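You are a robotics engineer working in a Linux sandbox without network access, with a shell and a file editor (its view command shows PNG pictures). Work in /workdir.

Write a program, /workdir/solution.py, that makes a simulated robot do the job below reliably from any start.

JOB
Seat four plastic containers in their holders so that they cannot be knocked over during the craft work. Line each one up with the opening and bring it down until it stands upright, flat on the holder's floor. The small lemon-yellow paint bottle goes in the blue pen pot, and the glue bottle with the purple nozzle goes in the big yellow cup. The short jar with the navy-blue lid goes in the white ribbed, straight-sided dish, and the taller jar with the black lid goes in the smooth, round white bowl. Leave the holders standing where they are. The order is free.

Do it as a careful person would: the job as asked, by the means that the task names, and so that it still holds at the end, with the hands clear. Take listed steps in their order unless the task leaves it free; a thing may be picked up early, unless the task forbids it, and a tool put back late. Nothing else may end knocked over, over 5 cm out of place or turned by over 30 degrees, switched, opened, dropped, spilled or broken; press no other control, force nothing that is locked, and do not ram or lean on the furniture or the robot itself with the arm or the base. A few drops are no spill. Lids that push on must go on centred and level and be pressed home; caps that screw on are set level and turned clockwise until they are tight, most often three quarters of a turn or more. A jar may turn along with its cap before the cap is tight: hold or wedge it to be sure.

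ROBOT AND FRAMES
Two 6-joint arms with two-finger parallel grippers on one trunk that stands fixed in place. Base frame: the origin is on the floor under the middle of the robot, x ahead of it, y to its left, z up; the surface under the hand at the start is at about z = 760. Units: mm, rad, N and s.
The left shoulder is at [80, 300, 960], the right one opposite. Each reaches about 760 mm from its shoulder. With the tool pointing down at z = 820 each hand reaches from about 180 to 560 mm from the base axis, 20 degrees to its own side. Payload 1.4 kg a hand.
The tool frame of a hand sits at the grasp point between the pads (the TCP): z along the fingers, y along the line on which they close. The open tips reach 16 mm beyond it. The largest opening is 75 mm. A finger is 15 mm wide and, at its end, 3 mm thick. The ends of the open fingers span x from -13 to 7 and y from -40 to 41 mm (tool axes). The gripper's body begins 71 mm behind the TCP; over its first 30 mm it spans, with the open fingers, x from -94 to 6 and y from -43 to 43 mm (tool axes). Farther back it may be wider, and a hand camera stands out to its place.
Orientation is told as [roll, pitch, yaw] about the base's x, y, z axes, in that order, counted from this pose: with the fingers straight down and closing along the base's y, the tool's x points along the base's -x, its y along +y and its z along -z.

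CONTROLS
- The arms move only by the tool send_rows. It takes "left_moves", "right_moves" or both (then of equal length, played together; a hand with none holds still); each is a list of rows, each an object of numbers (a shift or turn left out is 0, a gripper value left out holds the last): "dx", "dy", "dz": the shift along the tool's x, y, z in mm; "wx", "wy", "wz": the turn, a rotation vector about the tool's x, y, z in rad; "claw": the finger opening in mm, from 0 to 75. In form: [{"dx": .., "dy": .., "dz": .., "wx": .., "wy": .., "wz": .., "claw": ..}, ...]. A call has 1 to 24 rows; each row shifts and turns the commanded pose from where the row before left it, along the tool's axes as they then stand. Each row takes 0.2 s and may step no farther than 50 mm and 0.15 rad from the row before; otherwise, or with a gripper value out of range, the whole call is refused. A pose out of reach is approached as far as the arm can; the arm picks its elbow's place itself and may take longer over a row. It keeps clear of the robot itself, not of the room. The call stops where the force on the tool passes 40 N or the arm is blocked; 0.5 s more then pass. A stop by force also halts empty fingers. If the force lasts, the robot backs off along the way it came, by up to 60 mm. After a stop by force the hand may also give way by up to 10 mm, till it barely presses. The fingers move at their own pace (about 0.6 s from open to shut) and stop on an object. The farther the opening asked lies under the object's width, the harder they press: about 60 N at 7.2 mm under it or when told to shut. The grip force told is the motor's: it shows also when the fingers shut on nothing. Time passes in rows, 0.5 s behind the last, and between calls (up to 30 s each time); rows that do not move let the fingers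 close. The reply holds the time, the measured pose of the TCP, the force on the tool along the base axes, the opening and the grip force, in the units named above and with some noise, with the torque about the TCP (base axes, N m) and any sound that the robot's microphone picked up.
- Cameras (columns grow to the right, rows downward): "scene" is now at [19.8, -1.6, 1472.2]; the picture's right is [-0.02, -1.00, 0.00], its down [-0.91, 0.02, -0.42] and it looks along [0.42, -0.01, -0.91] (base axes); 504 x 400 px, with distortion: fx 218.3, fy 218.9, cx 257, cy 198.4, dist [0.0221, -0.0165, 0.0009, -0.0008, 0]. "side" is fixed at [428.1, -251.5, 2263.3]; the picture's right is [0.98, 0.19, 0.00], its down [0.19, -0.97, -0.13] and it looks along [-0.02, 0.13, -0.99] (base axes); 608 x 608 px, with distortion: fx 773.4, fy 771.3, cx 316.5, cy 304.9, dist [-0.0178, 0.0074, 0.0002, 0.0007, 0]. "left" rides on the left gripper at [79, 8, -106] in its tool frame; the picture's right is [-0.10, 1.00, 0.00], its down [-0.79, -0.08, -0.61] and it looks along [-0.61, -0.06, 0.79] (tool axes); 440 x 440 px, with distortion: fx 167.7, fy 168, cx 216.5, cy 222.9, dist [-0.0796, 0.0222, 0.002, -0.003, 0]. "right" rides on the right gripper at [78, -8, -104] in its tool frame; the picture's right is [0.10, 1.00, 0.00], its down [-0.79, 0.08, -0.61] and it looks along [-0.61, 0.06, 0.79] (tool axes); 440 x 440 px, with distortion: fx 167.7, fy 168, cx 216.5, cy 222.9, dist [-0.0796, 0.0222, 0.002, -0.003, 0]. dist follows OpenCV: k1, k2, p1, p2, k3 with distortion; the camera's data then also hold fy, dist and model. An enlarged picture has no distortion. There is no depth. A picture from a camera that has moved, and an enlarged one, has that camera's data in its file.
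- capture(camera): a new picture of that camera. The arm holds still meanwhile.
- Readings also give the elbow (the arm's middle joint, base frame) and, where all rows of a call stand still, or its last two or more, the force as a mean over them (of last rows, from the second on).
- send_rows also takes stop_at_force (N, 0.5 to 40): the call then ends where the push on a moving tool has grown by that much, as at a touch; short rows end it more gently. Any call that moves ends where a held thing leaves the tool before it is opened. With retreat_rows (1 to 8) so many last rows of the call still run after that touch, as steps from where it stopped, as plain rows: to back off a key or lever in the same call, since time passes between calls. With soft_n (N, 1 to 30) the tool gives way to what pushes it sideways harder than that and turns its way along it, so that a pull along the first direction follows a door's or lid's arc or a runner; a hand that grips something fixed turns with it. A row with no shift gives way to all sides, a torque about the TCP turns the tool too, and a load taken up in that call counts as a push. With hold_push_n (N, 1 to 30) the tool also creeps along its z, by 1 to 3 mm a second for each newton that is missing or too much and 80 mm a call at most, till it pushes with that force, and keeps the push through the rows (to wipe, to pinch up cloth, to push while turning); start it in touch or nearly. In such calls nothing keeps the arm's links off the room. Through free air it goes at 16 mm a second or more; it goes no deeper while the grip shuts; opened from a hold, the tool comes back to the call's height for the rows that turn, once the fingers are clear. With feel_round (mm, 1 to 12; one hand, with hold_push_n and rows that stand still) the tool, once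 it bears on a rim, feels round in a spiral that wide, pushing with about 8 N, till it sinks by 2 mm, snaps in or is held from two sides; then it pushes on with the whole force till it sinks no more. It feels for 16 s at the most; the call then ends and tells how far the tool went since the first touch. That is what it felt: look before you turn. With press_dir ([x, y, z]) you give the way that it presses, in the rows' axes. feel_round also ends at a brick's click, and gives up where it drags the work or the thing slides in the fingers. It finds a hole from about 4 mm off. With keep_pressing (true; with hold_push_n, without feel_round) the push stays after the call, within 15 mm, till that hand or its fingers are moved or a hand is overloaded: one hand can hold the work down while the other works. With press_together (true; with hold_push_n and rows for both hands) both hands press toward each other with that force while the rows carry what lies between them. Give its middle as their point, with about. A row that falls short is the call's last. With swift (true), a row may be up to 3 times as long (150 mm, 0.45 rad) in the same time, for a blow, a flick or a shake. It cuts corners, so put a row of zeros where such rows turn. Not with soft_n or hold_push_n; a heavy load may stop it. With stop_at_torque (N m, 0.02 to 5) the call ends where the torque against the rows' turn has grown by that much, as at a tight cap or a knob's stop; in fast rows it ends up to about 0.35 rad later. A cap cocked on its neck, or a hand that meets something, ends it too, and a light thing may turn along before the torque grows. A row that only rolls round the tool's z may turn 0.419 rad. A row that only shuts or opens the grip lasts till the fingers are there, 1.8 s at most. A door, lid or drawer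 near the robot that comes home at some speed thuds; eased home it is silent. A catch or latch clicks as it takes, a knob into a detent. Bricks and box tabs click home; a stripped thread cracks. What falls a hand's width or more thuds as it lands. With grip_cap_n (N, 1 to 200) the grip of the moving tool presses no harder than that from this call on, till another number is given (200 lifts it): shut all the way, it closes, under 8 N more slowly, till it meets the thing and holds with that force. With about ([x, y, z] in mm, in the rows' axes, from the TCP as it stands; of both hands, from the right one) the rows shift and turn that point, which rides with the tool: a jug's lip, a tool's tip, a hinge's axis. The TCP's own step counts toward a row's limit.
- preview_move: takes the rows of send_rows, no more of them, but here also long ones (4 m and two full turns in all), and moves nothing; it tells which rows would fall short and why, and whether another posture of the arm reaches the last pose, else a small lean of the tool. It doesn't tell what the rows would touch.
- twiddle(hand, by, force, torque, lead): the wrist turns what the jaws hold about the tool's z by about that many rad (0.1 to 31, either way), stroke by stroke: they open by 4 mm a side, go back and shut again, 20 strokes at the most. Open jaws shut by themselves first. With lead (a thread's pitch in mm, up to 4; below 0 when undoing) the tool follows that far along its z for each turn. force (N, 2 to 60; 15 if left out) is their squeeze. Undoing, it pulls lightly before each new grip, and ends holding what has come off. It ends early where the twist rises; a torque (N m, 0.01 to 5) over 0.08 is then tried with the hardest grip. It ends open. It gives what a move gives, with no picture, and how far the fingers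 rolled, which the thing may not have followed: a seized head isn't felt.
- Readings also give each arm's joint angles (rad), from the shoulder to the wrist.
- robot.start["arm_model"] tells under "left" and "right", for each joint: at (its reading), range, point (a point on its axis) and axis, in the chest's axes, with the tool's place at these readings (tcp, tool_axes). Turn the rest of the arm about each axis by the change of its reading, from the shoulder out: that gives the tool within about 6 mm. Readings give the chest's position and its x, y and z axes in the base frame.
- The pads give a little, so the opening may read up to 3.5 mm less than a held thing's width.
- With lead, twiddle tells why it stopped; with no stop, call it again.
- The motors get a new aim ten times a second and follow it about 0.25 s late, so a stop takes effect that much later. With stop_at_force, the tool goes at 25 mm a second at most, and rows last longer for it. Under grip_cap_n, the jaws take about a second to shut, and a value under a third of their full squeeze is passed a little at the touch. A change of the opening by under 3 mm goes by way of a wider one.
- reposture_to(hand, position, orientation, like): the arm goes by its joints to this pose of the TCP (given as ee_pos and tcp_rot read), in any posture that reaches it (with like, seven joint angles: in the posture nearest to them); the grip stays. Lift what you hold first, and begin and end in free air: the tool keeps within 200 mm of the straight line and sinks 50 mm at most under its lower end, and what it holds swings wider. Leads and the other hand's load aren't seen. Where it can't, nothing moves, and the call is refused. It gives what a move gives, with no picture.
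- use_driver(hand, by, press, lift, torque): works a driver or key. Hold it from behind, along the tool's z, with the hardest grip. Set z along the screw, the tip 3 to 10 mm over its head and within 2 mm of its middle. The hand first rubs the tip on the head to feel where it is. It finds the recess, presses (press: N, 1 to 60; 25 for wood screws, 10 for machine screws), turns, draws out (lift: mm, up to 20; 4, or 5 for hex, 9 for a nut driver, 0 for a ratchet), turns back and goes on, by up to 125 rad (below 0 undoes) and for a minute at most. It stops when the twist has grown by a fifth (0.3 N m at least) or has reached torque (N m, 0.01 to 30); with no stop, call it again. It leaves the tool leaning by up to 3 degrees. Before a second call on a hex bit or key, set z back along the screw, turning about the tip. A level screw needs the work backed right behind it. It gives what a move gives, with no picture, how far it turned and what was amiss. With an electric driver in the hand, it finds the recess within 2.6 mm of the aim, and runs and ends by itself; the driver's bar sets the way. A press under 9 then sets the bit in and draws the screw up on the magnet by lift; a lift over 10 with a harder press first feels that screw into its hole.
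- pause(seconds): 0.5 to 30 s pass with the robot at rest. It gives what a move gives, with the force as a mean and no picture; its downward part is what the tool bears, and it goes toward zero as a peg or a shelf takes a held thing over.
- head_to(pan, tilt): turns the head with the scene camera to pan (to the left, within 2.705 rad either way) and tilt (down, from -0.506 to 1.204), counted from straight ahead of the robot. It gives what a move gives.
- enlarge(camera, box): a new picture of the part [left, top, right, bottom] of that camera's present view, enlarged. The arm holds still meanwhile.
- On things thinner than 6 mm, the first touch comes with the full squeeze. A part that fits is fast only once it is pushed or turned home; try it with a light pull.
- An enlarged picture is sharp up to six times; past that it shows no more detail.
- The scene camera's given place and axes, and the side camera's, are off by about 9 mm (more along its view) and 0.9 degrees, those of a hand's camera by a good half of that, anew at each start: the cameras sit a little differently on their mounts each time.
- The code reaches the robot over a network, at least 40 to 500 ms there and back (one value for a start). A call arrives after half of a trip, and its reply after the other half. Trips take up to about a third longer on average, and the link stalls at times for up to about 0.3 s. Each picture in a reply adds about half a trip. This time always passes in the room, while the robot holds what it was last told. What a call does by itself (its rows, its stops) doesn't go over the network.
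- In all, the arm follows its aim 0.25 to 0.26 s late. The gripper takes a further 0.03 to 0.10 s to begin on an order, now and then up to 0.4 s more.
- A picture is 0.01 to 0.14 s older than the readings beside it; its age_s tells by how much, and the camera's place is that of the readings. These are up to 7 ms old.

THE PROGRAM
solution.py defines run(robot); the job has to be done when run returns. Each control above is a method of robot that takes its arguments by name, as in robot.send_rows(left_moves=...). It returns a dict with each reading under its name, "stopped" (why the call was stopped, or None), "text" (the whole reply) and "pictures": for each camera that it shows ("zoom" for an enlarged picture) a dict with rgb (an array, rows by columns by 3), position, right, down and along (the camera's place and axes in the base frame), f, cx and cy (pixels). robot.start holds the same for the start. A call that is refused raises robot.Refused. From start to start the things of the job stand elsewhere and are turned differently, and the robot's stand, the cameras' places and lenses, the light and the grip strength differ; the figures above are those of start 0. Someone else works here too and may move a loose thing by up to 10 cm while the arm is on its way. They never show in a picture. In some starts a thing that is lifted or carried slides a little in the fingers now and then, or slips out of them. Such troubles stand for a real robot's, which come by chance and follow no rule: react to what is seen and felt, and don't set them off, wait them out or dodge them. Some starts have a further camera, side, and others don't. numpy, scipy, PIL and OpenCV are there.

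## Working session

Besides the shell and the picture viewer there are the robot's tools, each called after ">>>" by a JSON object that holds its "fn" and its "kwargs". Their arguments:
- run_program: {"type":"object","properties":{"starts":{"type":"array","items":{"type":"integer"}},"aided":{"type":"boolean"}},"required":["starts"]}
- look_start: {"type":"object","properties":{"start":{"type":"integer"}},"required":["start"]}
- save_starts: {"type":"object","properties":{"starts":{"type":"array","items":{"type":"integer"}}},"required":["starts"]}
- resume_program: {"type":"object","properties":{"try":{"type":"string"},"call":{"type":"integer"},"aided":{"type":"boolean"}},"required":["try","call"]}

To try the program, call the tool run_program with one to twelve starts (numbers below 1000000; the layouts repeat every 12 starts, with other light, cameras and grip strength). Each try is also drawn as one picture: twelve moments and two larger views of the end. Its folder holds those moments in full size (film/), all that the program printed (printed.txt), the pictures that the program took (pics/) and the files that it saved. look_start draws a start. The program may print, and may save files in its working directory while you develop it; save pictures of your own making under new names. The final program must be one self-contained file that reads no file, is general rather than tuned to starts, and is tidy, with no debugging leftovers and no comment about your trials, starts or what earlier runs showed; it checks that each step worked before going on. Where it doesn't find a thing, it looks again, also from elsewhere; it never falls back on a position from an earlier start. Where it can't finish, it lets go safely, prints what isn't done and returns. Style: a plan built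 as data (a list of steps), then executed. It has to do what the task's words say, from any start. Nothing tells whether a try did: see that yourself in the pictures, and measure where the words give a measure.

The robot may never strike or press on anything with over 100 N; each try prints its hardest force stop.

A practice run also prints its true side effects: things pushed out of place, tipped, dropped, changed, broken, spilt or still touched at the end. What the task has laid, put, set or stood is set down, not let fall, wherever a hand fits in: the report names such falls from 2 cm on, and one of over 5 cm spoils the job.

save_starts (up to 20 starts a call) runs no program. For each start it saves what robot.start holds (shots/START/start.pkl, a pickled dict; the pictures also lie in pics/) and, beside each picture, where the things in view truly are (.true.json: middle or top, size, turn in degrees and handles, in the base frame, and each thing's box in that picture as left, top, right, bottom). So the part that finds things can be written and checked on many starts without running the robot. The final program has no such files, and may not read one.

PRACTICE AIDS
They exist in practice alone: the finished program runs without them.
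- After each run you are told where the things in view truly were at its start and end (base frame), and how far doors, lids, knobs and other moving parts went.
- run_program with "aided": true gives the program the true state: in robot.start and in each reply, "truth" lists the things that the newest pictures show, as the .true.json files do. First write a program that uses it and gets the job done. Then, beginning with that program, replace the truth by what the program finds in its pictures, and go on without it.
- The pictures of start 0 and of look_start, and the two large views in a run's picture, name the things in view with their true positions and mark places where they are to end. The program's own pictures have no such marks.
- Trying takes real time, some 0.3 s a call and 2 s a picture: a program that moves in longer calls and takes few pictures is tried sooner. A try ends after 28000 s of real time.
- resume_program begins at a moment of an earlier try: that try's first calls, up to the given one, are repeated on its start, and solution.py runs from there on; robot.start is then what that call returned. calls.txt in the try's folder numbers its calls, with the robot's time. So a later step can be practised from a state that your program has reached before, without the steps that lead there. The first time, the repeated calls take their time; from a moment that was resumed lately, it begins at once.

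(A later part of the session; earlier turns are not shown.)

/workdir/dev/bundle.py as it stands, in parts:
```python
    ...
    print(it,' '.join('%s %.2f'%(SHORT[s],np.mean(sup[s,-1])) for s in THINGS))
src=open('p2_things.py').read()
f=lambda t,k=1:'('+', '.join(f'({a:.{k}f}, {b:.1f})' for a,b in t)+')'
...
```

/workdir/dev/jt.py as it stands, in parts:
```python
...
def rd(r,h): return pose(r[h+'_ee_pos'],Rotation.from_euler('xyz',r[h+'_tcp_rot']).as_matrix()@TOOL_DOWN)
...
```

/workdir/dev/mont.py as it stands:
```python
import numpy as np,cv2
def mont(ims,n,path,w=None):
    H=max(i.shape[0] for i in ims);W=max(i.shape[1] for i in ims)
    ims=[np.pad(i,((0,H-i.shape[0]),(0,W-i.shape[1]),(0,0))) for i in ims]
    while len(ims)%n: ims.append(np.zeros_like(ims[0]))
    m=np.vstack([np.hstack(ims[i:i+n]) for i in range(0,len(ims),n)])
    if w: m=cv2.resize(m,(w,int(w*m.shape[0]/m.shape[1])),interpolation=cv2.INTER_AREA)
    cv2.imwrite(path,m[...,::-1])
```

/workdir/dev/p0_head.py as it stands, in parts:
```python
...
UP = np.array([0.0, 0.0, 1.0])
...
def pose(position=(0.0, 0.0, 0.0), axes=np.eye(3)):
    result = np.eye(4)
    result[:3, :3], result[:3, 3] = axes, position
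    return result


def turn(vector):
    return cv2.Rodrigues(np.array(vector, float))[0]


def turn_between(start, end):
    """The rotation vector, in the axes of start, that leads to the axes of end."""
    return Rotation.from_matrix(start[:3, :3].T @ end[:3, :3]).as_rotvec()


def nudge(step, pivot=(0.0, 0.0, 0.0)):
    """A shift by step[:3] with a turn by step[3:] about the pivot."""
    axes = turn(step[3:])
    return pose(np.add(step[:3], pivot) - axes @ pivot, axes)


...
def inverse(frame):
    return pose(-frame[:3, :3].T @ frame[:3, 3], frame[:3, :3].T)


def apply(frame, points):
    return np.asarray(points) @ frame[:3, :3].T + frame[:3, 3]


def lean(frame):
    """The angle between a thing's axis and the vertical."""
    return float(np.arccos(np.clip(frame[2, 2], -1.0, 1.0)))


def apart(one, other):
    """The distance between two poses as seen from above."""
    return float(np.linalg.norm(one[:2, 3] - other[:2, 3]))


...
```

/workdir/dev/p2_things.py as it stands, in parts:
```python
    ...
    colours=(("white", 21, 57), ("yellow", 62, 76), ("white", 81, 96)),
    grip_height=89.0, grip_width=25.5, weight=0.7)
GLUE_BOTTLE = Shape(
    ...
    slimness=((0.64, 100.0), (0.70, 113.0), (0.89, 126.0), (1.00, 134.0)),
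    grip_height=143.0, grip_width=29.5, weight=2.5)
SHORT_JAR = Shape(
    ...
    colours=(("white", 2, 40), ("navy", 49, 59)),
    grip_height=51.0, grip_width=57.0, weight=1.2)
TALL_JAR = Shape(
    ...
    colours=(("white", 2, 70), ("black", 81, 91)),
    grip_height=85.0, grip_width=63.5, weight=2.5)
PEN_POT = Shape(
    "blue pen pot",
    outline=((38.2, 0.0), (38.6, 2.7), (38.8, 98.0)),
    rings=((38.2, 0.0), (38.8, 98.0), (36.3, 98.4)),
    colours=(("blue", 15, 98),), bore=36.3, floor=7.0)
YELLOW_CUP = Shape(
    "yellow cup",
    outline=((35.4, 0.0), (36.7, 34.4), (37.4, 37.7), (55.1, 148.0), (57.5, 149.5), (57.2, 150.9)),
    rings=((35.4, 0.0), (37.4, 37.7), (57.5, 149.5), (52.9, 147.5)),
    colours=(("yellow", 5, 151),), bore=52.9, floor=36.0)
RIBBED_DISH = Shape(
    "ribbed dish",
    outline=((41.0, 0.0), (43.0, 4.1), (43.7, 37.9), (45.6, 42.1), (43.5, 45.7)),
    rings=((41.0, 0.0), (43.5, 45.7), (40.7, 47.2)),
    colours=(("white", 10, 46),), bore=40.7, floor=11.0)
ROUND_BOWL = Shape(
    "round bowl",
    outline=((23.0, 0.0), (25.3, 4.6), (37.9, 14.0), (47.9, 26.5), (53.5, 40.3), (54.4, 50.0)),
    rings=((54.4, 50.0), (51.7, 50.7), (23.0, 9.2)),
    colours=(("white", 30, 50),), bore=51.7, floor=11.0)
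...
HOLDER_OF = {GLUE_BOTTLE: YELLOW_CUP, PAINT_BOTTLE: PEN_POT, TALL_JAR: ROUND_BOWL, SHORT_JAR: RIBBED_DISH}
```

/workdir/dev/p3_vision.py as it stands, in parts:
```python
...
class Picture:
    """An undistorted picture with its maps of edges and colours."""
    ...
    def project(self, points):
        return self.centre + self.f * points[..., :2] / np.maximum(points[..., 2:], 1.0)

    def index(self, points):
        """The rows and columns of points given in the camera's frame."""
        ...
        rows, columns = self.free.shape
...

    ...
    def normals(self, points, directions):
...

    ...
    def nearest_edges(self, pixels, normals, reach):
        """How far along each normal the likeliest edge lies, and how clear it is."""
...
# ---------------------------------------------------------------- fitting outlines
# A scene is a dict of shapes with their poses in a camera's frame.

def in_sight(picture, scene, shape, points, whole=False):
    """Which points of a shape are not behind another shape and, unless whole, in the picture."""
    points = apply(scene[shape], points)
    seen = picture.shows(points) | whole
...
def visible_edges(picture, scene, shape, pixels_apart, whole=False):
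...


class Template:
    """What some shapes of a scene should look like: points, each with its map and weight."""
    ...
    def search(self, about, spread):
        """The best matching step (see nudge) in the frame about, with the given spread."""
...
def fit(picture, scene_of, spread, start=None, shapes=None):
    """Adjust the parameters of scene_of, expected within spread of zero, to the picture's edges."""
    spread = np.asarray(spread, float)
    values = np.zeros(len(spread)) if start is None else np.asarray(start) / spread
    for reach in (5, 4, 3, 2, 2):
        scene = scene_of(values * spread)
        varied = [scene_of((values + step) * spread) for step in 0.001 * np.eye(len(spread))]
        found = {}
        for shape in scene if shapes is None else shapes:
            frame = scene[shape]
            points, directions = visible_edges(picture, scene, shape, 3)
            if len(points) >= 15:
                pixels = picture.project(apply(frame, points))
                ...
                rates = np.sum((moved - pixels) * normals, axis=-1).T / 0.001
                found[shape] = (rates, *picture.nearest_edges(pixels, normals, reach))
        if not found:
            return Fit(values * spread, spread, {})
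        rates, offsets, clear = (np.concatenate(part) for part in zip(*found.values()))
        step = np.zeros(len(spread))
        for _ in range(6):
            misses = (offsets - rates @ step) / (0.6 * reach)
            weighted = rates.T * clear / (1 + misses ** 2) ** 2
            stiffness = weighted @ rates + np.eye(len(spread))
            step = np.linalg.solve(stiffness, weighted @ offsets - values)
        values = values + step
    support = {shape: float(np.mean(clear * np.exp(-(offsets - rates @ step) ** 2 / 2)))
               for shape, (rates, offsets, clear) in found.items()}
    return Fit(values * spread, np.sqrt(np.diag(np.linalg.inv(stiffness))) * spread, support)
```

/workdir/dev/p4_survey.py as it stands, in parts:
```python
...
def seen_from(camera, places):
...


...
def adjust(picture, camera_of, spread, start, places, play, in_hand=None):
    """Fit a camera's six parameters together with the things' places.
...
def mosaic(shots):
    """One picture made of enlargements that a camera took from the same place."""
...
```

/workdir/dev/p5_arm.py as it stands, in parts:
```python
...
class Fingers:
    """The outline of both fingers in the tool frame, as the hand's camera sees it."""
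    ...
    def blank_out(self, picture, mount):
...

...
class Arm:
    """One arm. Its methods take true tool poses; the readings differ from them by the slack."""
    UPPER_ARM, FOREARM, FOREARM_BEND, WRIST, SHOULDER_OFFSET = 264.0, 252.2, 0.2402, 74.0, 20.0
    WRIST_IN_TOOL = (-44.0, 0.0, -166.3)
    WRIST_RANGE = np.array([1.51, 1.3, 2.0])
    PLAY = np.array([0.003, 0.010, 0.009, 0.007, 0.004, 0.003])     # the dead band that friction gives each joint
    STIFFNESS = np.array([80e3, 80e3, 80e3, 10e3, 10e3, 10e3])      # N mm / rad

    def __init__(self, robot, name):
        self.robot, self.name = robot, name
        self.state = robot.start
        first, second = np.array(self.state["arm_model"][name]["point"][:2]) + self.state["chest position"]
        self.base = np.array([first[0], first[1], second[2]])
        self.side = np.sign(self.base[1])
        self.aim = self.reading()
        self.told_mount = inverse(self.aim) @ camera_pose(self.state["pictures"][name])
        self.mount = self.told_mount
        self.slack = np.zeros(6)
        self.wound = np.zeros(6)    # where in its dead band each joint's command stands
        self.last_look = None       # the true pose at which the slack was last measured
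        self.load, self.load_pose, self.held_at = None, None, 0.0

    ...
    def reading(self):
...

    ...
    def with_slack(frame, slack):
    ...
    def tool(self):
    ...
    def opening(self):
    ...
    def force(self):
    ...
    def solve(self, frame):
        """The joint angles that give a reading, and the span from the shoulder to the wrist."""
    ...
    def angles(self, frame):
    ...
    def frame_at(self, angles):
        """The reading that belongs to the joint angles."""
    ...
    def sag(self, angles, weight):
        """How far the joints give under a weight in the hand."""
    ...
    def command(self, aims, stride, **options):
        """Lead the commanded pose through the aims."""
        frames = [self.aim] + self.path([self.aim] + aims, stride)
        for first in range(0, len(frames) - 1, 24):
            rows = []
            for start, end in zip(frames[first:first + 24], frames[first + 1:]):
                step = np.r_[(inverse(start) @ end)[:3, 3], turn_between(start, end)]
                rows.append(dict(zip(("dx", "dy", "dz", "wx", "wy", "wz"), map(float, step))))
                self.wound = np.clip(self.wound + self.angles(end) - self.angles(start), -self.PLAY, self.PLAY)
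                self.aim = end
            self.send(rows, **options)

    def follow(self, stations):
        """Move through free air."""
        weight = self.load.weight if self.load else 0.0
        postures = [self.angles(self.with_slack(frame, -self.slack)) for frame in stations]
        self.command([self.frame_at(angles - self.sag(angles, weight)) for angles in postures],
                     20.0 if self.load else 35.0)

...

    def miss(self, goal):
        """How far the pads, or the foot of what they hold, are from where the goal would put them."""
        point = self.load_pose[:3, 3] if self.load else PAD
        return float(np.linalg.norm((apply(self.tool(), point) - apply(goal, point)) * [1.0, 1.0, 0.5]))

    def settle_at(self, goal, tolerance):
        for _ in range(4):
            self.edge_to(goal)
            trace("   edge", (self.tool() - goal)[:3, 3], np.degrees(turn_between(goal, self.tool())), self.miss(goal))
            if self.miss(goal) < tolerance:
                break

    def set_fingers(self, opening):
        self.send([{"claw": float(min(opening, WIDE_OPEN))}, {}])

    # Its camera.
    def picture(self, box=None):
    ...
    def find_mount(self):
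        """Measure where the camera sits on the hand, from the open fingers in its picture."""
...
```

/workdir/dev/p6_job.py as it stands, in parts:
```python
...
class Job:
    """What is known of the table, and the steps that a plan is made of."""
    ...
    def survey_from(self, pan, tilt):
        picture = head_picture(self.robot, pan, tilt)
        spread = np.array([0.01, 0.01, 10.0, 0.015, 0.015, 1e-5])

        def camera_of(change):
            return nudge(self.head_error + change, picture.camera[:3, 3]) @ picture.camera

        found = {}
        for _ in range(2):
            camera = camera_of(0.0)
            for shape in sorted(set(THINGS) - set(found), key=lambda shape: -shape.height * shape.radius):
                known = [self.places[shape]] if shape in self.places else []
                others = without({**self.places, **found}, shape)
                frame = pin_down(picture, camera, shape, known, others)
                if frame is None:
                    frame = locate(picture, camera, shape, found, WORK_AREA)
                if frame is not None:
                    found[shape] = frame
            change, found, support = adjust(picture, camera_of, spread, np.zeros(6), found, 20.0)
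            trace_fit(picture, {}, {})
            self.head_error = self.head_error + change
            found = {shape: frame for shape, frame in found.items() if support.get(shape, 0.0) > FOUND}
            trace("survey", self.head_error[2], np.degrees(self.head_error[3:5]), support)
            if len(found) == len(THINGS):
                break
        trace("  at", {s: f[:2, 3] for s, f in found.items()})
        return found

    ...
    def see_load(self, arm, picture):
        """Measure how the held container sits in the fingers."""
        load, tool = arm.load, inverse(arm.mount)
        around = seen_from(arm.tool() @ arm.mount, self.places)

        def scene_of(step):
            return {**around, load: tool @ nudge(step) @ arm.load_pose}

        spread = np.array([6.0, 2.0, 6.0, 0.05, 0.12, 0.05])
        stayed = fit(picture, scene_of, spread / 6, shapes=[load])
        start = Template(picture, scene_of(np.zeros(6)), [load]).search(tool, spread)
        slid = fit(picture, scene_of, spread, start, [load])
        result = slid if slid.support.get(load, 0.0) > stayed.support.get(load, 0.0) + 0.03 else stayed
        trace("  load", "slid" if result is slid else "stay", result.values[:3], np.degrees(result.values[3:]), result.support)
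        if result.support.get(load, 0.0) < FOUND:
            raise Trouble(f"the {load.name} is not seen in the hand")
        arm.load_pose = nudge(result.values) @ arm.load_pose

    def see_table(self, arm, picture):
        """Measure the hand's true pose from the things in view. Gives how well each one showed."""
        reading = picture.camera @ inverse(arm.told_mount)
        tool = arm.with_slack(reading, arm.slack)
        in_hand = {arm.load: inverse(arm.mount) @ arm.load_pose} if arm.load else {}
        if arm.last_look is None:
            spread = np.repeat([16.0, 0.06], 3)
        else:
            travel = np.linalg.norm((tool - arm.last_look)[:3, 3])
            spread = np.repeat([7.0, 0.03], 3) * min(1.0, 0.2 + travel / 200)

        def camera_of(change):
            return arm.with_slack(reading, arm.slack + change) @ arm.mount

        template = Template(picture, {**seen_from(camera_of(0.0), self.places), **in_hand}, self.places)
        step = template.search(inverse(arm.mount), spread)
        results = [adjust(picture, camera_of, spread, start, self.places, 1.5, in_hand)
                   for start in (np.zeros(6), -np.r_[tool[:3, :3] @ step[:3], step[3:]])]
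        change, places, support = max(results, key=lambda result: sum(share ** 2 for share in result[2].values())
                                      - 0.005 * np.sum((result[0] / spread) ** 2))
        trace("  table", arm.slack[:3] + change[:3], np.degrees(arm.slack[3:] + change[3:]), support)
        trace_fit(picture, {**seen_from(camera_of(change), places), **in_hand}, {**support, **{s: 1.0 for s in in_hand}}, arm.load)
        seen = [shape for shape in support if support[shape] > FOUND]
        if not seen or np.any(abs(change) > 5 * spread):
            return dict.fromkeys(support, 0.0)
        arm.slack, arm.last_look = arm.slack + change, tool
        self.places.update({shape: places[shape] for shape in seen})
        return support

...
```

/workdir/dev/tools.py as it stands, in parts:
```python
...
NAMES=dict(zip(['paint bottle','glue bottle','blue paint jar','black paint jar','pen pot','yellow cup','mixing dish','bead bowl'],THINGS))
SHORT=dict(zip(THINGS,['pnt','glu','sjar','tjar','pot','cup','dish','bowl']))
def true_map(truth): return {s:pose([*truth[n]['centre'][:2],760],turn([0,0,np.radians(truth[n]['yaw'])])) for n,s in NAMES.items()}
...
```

View /workdir/v/a.png

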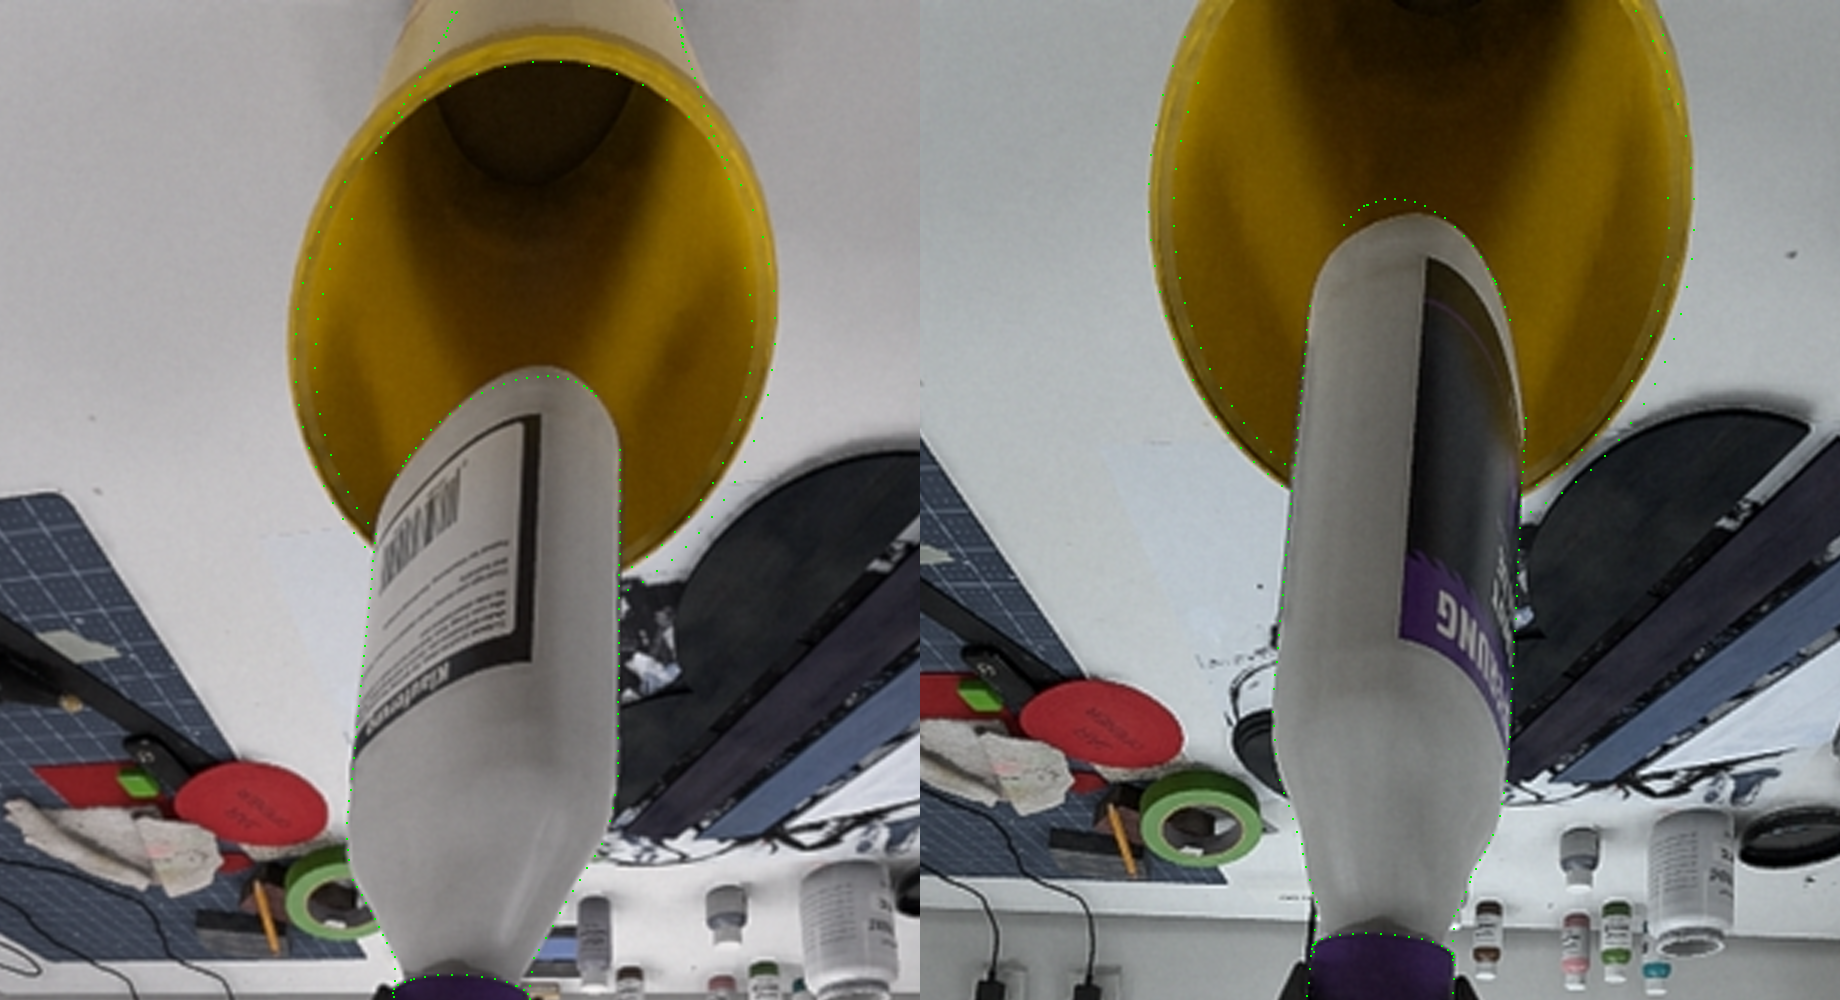

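```bash
cd /workdir/dev; cat > harm.py <<'E'
from tools import *
S={v:k for k,v in SHORT.items()}
data={}
def note(pic,scene):
    for s in (YELLOW_CUP,RIBBED_DISH,ROUND_BOWL,PEN_POT):
        F=scene[s];P,T=visible_edges(pic,scene,s,3)
        if len(P)<30: continue
        Pc=apply(F,P);u=pic.project(Pc);N=pic.normals(Pc,T@F[:3,:3].T);o,c=pic.nearest_edges(u,N,3)
        Go=np.stack([np.sum((pic.project(Pc+.01*e)-u)*N,1)/.01 for e in np.eye(3)],1)@F[:3,:3]
        r=np.hypot(P[:,0],P[:,1]);gr=np.sum(Go[:,:2]*P[:,:2],1)/r
        data.setdefault(s,[]).append(np.c_[np.arctan2(P[:,1],P[:,0]),P[:,2]/s.height,gr,Go[:,2],o,c])
for r in ['005_start5','005_start8','005_start10','005_start11','006_start0','010_start3']:
    st,L,F=pickle.load(open(f'../runs/{r}/log.pkl','rb'))
    Sh=[x[2]['pictures']['zoom'] for x in L if x[0]=='enlarge' and x[1]['camera']=='scene']
    pic=Picture(mosaic(Sh[:3]));T=true_map({t['name']:t for t in st['truth']})
    sp=np.array([8,8,8,.015,.015,.015]);cam=lambda c:pic.camera@inverse(nudge(c))
    s0=Template(pic,seen_from(pic.camera,T),T).search(np.eye(4),sp)
    c,pl,su=adjust(pic,cam,sp,s0,T,.05)
    note(pic,seen_from(cam(c),pl));print(r,[round(np.degrees(np.arctan2(T[s][1,0],T[s][0,0]))) for s in (YELLOW_CUP,RIBBED_DISH,ROUND_BOWL)])
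for s,d in data.items():
    a,h,gr,gz,o,c=np.vstack(d).T
    B=np.c_[1+0*a,np.cos(a),np.sin(a),np.cos(2*a),np.sin(2*a),np.cos(3*a),np.sin(3*a)]
    J=np.c_[B*(gr*h)[:,None],B[:,:5]*(gr*(1-h))[:,None],B[:,1:5]*(gz*h)[:,None]];x=np.zeros(J.shape[1])
    for _ in range(12):
        w=c/(1+((o-J@x)/1.5)**2)**2;x=np.linalg.solve((J.T*w)@J+2*np.eye(len(x)),(J.T*w)@o)
    print(SHORT[s],'top',x[:7],'foot',x[7:12],'z',x[12:],'sup %.2f -> %.2f'%(np.mean(c*np.exp(-o**2/2)),np.mean(c*np.exp(-(o-J@x)**2/2))))
E
python3 harm.py
```

```text
005_start5 [-177, -118, 4]
005_start8 [58, -15, 102]
005_start10 [-9, -174, 20]
005_start11 [-173, -70, -96]
006_start0 [78, 47, -85]
010_start3 [-173, -127, -175]
cup top [-0.2 -0.1  0.2  0.1  0.1  0.1  0.1] foot [-2.2 -0.2  0.  -0.3 -0.4] z [-0.  -0.3 -0.3 -0.2] sup 0.62 -> 0.73
dish top [ 0.1 -0.  -0.2 -0.1 -0.2  0.   0.1] foot [ 0.2 -0.2  0.1 -0.1 -0. ] z [ 0.1 -0.1 -0.3  0. ] sup 0.75 -> 0.75
bowl top [-0.3  0.1 -0.  -0.1 -0.1 -0.   0.1] foot [-0.6  0.  -0.  -0.1 -0.1] z [ 0.  -0.1 -0.1 -0.1] sup 0.72 -> 0.74
pot top [-0.1  0.2 -0.2  0.  -0.   0.1 -0.1] foot [-0.3 -0.3 -0.   0.2  0.1] z [ 0.1 -0.1 -0.2  0.2] sup 0.63 -> 0.64
```

```bash
cd /workdir/dev; cat > jt2.py <<'E'
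from jt import *
from plot import plot
def data(run):
    st,L,_=pickle.load(open(run+'/log.pkl','rb'))
    class R: start=st
    for h in ('left','right'):
        a=Arm(R,h);aim=rd(st,h);pq=a.angles(aim);pc=pq
        for i,(n,k,r) in enumerate(L):
            if n=='send_rows' and h+'_moves' in k:
                for m in k[h+'_moves']: aim=aim@pose([m.get(a,0) for a in ('dx','dy','dz')],turn([m.get(a,0) for a in ('wx','wy','wz')]))
                if r['stopped'] or 'out of reach' in r['text']: aim=rd(r,h)
                q,c=a.angles(rd(r,h)),a.angles(aim)
                w=r[h+'_opening'] if r[h+'_grasp_force']>20 else 0
                if 'stop_at_force' in k: yield h,i+1,round(w),q-pq,c-q,c-pc,a.sag(q,1.)
                pq,pc=q,c
if __name__=='__main__':
  im=np.full((900,1500,3),255,np.uint8)
  for run in sys.argv[1:]:
    D=list(data(run))
    for w in sorted({d[2] for d in D}):
        E=[d for d in D if d[2]==w];mv,tr,sg=(np.array([d[i] for d in E]) for i in (3,4,6))
        m=(abs(mv)>.004)&(np.arange(6)%4>0)&(np.arange(6)<4)
        res=tr-np.sign(mv)*[0,.011,.009,.008,0,0]
        W=np.median((-res/sg)[m]) if w else 0;print(run,w,'weight %.2f'%W,[round(float(np.median((-res/sg)[m[:,j],j])),1) for j in (1,2,3) if m[:,j].any()])
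        for d in E:
            for j in range(6):
                x=np.arcsinh(d[3][j]/.003)*45;y=(d[4][j]+W*d[6][j])*8000
                cv2.circle(im,(int(250+500*(j%3)+x),int(225+450*(j//3)-np.clip(y,-220,220))),3,(0,0,220) if d[0]=='left' else (220,0,0),-1 if w else 1)
  for j in range(6):
    for v in (-20,-10,0,10,20): cv2.line(im,(500*(j%3)+10,225+450*(j//3)-v*8),(500*(j%3)+490,225+450*(j//3)-v*8),(180,180,180) if v else 0)
    for v in (-30,-10,-3,0,3,10,30): x=int(250+500*(j%3)+np.arcsinh(v/3)*45);cv2.line(im,(x,450*(j//3)+20),(x,450*(j//3)+430),(180,180,180) if v else 0)
  cv2.imwrite('../v/a.png',im)
E
python3 jt2.py ../runs/010_start3 ../runs/010_start0 ../runs/006_start0 2>/dev/null
```

```text
../runs/010_start3 0 weight 0.00 [0.3, 0.1, 0.0]
../runs/010_start3 24 weight 1.04 [1.9, -0.1, 1.0]
../runs/010_start3 29 weight 3.11 [3.4, 2.7, 3.0]
../runs/010_start3 56 weight 1.73 [0.9, 1.1, 1.8]
../runs/010_start3 62 weight 2.88 [2.4, 3.9, 2.9]
../runs/010_start0 0 weight 0.00 [0.7, -0.1, -0.0]
../runs/010_start0 29 weight 3.22 [3.2, 2.4, 3.4]
../runs/006_start0 0 weight 0.00 [0.8, 0.7, -0.2]
../runs/006_start0 29 weight 2.96 [2.8, 3.4, 2.6]
```

View /workdir/v/a.png

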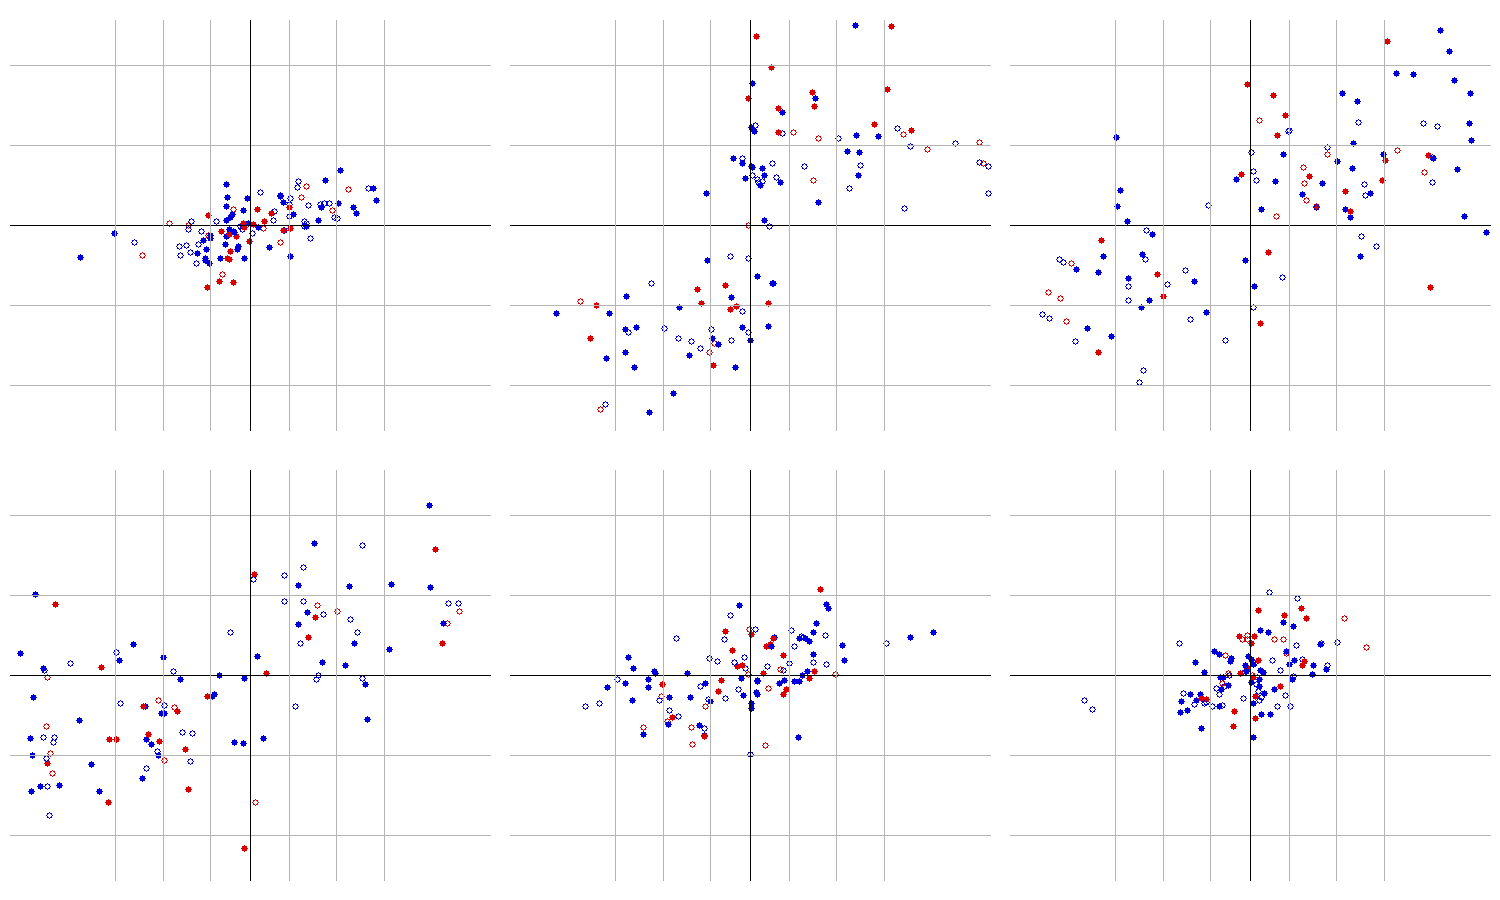

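```bash
cd /workdir/dev; python3 - <<'E'
s=open('p2_things.py').read()
s=s.replace('weight=0.7','weight=1.0').replace('29.5, weight=2.5','29.5, weight=3.1').replace('weight=1.2','weight=1.7').replace('63.5, weight=2.5','63.5, weight=2.9')
s=s.replace('floor=7.0','floor=4.0').replace('40.7, floor=11.0','40.7, floor=8.0').replace('floor=11.0','floor=14.0')
s=s.replace('(35.4, 0.0)','(32.5, 0.0)').replace('(36.7, 34.4)','(35.0, 34.4)').replace('(37.4, 37.7)','(36.0, 37.7)')
open('p2_things.py','w').write(s)

s=open('p5_arm.py').read()
s=s.replace('PLAY = np.array([0.003, 0.010, 0.009, 0.007, 0.004, 0.003])','PLAY = np.array([0.0025, 0.011, 0.008, 0.008, 0.003, 0.003])')
s=s.replace('''        self.wound = np.zeros(6)    # where in its dead band each joint's command stands
''','''        self.droop = np.zeros(6)    # what the joints give beyond what the load explains
''')
s=s.replace('''                self.wound = np.clip(self.wound + self.angles(end) - self.angles(start), -self.PLAY, self.PLAY)
''','')
a=s.index('    def follow(self');b=s.index('    def miss(self')
s=s[:a]+'''    def posture(self, tool):
        return self.angles(self.with_slack(tool, -self.slack))

    def give(self, angles):
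        return self.sag(angles, self.load.weight if self.load else 0.0) + self.droop

    def follow(self, stations):
        """Move through free air."""
        self.command([self.frame_at(angles - self.give(angles)) for angles in map(self.posture, stations)],
                     20.0 if self.load else 35.0)

    def edge_to(self, goal):
        """A short, slow move that allows for the joints' friction and for the load."""
        start, end = self.angles(self.reading()), self.posture(goal)
        lead = self.PLAY * np.clip((end - start) / 0.003, -1.0, 1.0)
        self.command([self.frame_at(angles + lead - self.give(angles)) for angles in (start, end)],
                     6.0, stop_at_force=20.0)

    def bear_down(self, force):
        """Stay in place, leave the load's weight to what it stands on and add the force."""
        angles = self.angles(self.reading())
        self.command([self.frame_at(angles + self.sag(angles, force))], 4.0)

'''+s[b:]
a=s.index('    def settle_at(self');b=s.index('    def set_fingers(self')
s=s[:a]+'''    def settle_at(self, goal, tolerance):
        for _ in range(4):
            self.edge_to(goal)
            error = self.angles(self.reading()) - self.posture(goal)
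            self.droop = np.clip(0.9 * self.droop + 0.35 * error, -0.012, 0.012)
            trace("   edge", (self.tool() - goal)[:3, 3], np.degrees(turn_between(goal, self.tool())), self.miss(goal), error * 1000)
            if self.miss(goal) < tolerance:
                break

'''+s[b:]
open('p5_arm.py','w').write(s)

s=open('p3_vision.py').read()
s=s.replace('for reach in (5, 4, 3, 2, 2):','for reach in (6, 4, 3, 2, 2):')
s=s.replace('weighted = rates.T * clear / (1 + misses ** 2) ** 2','weighted = EDGE_WEIGHT * rates.T * clear / (1 + misses ** 2) ** 2')
s=s.replace('''# A scene is a dict of shapes with their poses in a camera's frame.
''','''# A scene is a dict of shapes with their poses in a camera's frame.

EDGE_WEIGHT = 0.15      # low, because neighbouring edge points err together

''')
open('p3_vision.py','w').write(s)

s=open('p6_job.py').read()
s=s.replace('''            spread = np.repeat([7.0, 0.03], 3) * min(1.0, 0.2 + travel / 200)
''','''            wrist_turn = np.linalg.norm((arm.posture(tool) - arm.posture(arm.last_look))[4:])
            spread = np.repeat([min(2.0 + travel / 30, 8.0), 0.004 + 0.03 * wrist_turn], 3)
''')
s=s.replace('+ 0.03 else stayed','+ 0.08 else stayed')
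open('p6_job.py','w').write(s)
E
cat > replay.py <<'E'
# replay.py [-v] run... : run the present perception over a log and compare with the truth
from tools import *
V='-v' in sys.argv
def _f(a):
    if isinstance(a,Shape): return SHORT[a]
    if isinstance(a,dict): return ' '.join(f'{_f(k)}={_f(v)}' for k,v in a.items())
    return '%.2f'%a if isinstance(a,(float,np.floating)) else str(a)
FITS=[]
def trace(*a):
    if V: print(i+1,*map(_f,a))
def trace_fit(picture,scene,support,held=None):
    if scene: FITS.append((shot,picture.free,{SHORT[s]:v for s,v in scene.items()},{**{SHORT[s]:v for s,v in support.items()},'held':SHORT.get(held),'truth':{SHORT[s]:T[n] for n,s in NAMES.items()}}))
for run in [a for a in sys.argv[1:] if a[0]!='-']:
    st,L,_=pickle.load(open(f'../runs/{run}/log.pkl','rb'))
    class R:
        start=st
        def head_to(**k): pass
        def enlarge(**k): return Q.pop(0)
    job=Job(R);T={t['name']:t for t in st['truth']};arms={a.name:a for a in job.arms};tm=[]
    for i,(n,k,r) in enumerate(L):
        T.update({t['name']:t for t in r.get('truth',[])})
        if n=='head_to':
            Q=[l[2] for l in L[i+1:i+4]];shot=mosaic([q['pictures']['zoom'] for q in Q]);shot['rgb']=shot['rgb'].round().astype(np.uint8)
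            t0=time.time();job.places.update(job.survey_from(**k));print('survey %.1fs'%(time.time()-t0))
        elif n=='send_rows':
            arm=arms[[h for h in arms if h+'_moves' in k][0]];arm.state=r;claw=k[arm.name+'_moves'][0].get('claw')
            if claw==0:
                c=min(HOLDER_OF,key=lambda c:apart(job.places[c],arm.tool()));arm.load=c;arm.load_pose=inverse(arm.tool())@job.places.pop(c)
            elif claw and arm.load: job.places[arm.load]=arm.tool()@arm.load_pose;arm.load=None
        elif n=='enlarge' and k['camera']!='scene':
            arm=arms[k['camera']];Q=[r];shot=r['pictures']['zoom']
            if k['box'][1]>50: arm.find_mount();continue
            t0=time.time();pic=arm.picture();Fingers(arm.opening()).blank_out(pic,arm.mount)
            try:
                if arm.load: job.see_load(arm,pic)
            except Trouble as e: print(e)
            su=job.see_table(arm,pic);tm.append(time.time()-t0)
            if arm.load:
                c=arm.load;h=HOLDER_OF[c];N={v:k for k,v in NAMES.items()};F=arm.tool()@arm.load_pose
                e=apply(F,UP*T[N[c]]['size'][2]/2)-job.places[h][:3,3]*[1,1,0]-(np.array(T[N[c]]['centre'])-np.array(T[N[h]]['centre'])*[1,1,0])
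                print(i+1,SHORT[c],'h %3.0f'%(F[2,3]-760),'err',e,'lean %.1f true %d'%(np.degrees(lean(F)),T[N[c]]['tilt']),'sup %.2f'%su.get(h,0),np.degrees(arm.slack[3:]))
    print('look %.2fs'%np.mean(tm))
pickle.dump(FITS,open('rep.pkl','wb'))
E
sed -i 's/trace_fit(picture, {}, {})/trace_fit(picture, seen_from(camera_of(change), found), support)/' p6_job.py
time python3 replay.py 006_start0 010_start0 010_start3
```

```text
Traceback (most recent call last):
  File "/workdir/dev/replay.py", line 32, in <module>
    if k['box'][1]>50: arm.find_mount();continue
                       ~~~~~~~~~~~~~~^^
  File "/workdir/dev/p5_arm.py", line 283, in find_mount
    trace("mount", self.name, result.values[:3], np.degrees(result.values[3:]), result.support.get(fingers))
    ^^^^^
NameError: name 'trace' is not defined. Did you forget to import 'trace'?

real	0m0.960s
user	0m0.975s
sys	0m0.169s
```

```bash
cd /workdir/dev; sed -i 's/^for run in \[a for a/import tools; tools.trace=trace; tools.trace_fit=trace_fit\nfor run in [a for a/' replay.py; time python3 replay.py 006_start0 010_start0 010_start3
```

```text
survey 5.8s
survey 1.1s
survey 1.1s
31 glu h   2 err [2.2 0.7 0.1] lean 3.8 true 4 sup 0.00 [-1.8 -3.3  4.5]
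34 glu h 149 err [-5.8  5.3 -2.4] lean 3.5 true 4 sup 0.00 [-1.8 -3.3  4.5]
36 glu h 158 err [-1.4  0.8  1.3] lean 2.7 true 3 sup 0.69 [-1.7 -3.4  4.4]
38 glu h 158 err [-1.6  1.   1.3] lean 1.9 true 2 sup 0.67 [-1.7 -3.5  4.4]
40 glu h 166 err [-1.   1.3  1.1] lean 1.2 true 1 sup 0.69 [-1.7 -3.6  4.4]
42 glu h 162 err [-1.4  2.1  2.6] lean 1.2 true 1 sup 0.72 [-1.7 -3.7  4.4]
44 glu h  95 err [-1.6  0.2  0.8] lean 0.3 true 1 sup 0.70 [-1.8 -3.8  4.5]
46 glu h  99 err [-1.9  0.8  1.4] lean 0.7 true 0 sup 0.72 [-1.9 -3.9  4.6]
48 glu h 100 err [-2.2  0.   0.6] lean 0.6 true 0 sup 0.73 [-2.  -4.   4.6]
50 glu h 108 err [-1.5  0.2  1.6] lean 0.6 true 0 sup 0.73 [-2.  -4.1  4.7]
52 glu h 109 err [-1.3  1.   1. ] lean 1.0 true 0 sup 0.72 [-2.  -4.1  4.7]
54 glu h  60 err [-1.8 -0.   0.5] lean 0.7 true 0 sup 0.73 [-2.1 -4.1  4.7]
56 glu h  58 err [-1.7 -0.5  1. ] lean 0.8 true 0 sup 0.74 [-2.2 -4.1  4.8]
58 glu h  58 err [-1.9 -0.4  0.9] lean 0.6 true 0 sup 0.75 [-2.3 -4.2  4.9]
60 glu h  59 err [-1.5 -0.7  1.3] lean 1.1 true 1 sup 0.78 [-2.3 -4.5  5. ]
62 glu h  59 err [-1.8 -0.1  1.3] lean 1.1 true 1 sup 0.80 [-2.4 -4.6  5. ]
64 glu h  36 err [-0.5 -0.2  0.1] lean 4.4 true 3 sup 0.76 [-2.4 -4.6  5. ]
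look 0.74s
survey 6.1s
28 glu h  25 err [2.5 1.2 0.3] lean 0.2 true 0 sup 0.00 [-1.9 -3.3  4.5]
31 glu h 171 err [-5.3  2.3  4.9] lean 1.1 true 1 sup 0.45 [-1.9 -3.4  4.4]
32 glu h 172 err [-5.3  2.3  5.2] lean 1.1 true 1 sup 0.47 [-1.9 -3.4  4.4]
look 0.80s
survey 8.1s
27 glu h  20 err [-0.6 -0.1  0.7] lean 0.3 true 1 sup 0.75 [-0.6  0.4 -1.2]
29 glu h 167 err [0.8 1.1 2.6] lean 0.6 true 1 sup 0.82 [-0.6  0.4 -1.2]
34 glu h 167 err [1.3 1.  2.2] lean 3.6 true 4 sup 0.77 [-0.6  0.4 -1.2]
36 glu h 141 err [1.4 0.1 2.6] lean 4.3 true 5 sup 0.79 [-0.6  0.4 -1.2]
38 glu h 138 err [0.9 0.6 1.9] lean 3.5 true 4 sup 0.80 [-0.6  0.5 -1.2]
40 glu h  93 err [0.1 0.6 1.6] lean 2.9 true 3 sup 0.77 [-0.7  0.4 -1.1]
43 glu h  91 err [0.2 0.7 2.1] lean 1.4 true 2 sup 0.80 [-0.8  0.4 -1. ]
46 glu h  47 err [ 1.1 -0.2  1.2] lean 1.1 true 1 sup 0.72 [-0.9  0.2 -0.9]
53 glu h  38 err [0.5 0.3 2.3] lean 0.6 true 0 sup 0.72 [-1.   0.  -0.8]
survey 0.9s
75 pnt h  21 err [-1.9 -1.3 -0.5] lean 0.2 true 0 sup 0.74 [-0.2  0.2 -1.7]
77 pnt h 128 err [0.8 0.4 0.1] lean 0.5 true 0 sup 0.70 [-0.4  0.  -1.6]
80 pnt h 110 err [ 0.3  0.4 -0.6] lean 0.3 true 1 sup 0.72 [-0.6 -0.  -1.5]
83 pnt h  65 err [ 0.6  0.  -0.4] lean 0.5 true 1 sup 0.77 [-0.6  0.  -1.5]
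85 pnt h  20 err [-2.1 -0.8  0.6] lean 0.2 true 0 sup 0.78 [-0.6  0.  -1.4]
90 pnt h  18 err [-2.3 -0.2  1.1] lean 0.1 true 0 sup 0.79 [-0.6  0.  -1.4]
93 pnt h  17 err [-2.3 -1.2  0.3] lean 1.4 true 2 sup 0.76 [-0.7  0.  -1.4]
98 pnt h   5 err [-1.9 -1.7  0.6] lean 1.7 true 1 sup 0.79 [-0.6  0.  -1.4]
survey 1.8s
survey 0.7s
123 tjar h  22 err [-1.2 -0.4  0.3] lean 0.3 true 0 sup 0.60 [-1.  -0.9 -2. ]
125 tjar h  72 err [ 0.2 -0.4 -1.4] lean 1.3 true 1 sup 0.58 [-1. -1. -2.]
130 tjar h  59 err [ 1.   0.1 -1. ] lean 0.8 true 1 sup 0.58 [-1.  -0.9 -2. ]
132 tjar h  24 err [ 0.6  0.  -0.5] lean 0.7 true 1 sup 0.67 [-1.  -0.9 -2. ]
141 tjar h  13 err [ 0.9 -0.4 -1.1] lean 0.4 true 0 sup 0.66 [-1.  -0.9 -2. ]
survey 1.8s
survey 0.7s
168 sjar h  21 err [ 1.1 -2.  -0.5] lean 0.5 true 1 sup 0.47 [-1.4 -0.9 -1.8]
170 sjar h  74 err [ 0.7 -0.8  1.2] lean 0.5 true 0 sup 0.59 [-1.4 -0.9 -1.8]
172 sjar h  59 err [ 1.9 -0.3  1.9] lean 0.6 true 0 sup 0.58 [-1.5 -0.8 -1.8]
174 sjar h  20 err [ 2.6 -1.4 -0.9] lean 0.4 true 1 sup 0.57 [-1.4 -0.7 -1.9]
176 sjar h  20 err [ 1.8 -0.7 -0.7] lean 0.1 true 0 sup 0.59 [-1.3 -0.6 -1.9]
183 sjar h   8 err [ 1.8 -1.4 -0.2] lean 0.1 true 0 sup 0.61 [-1.3 -0.6 -2. ]
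survey 1.8s
survey 0.7s
look 0.57s
real	1m25.393s
user	1m32.940s
sys	0m2.370s
```

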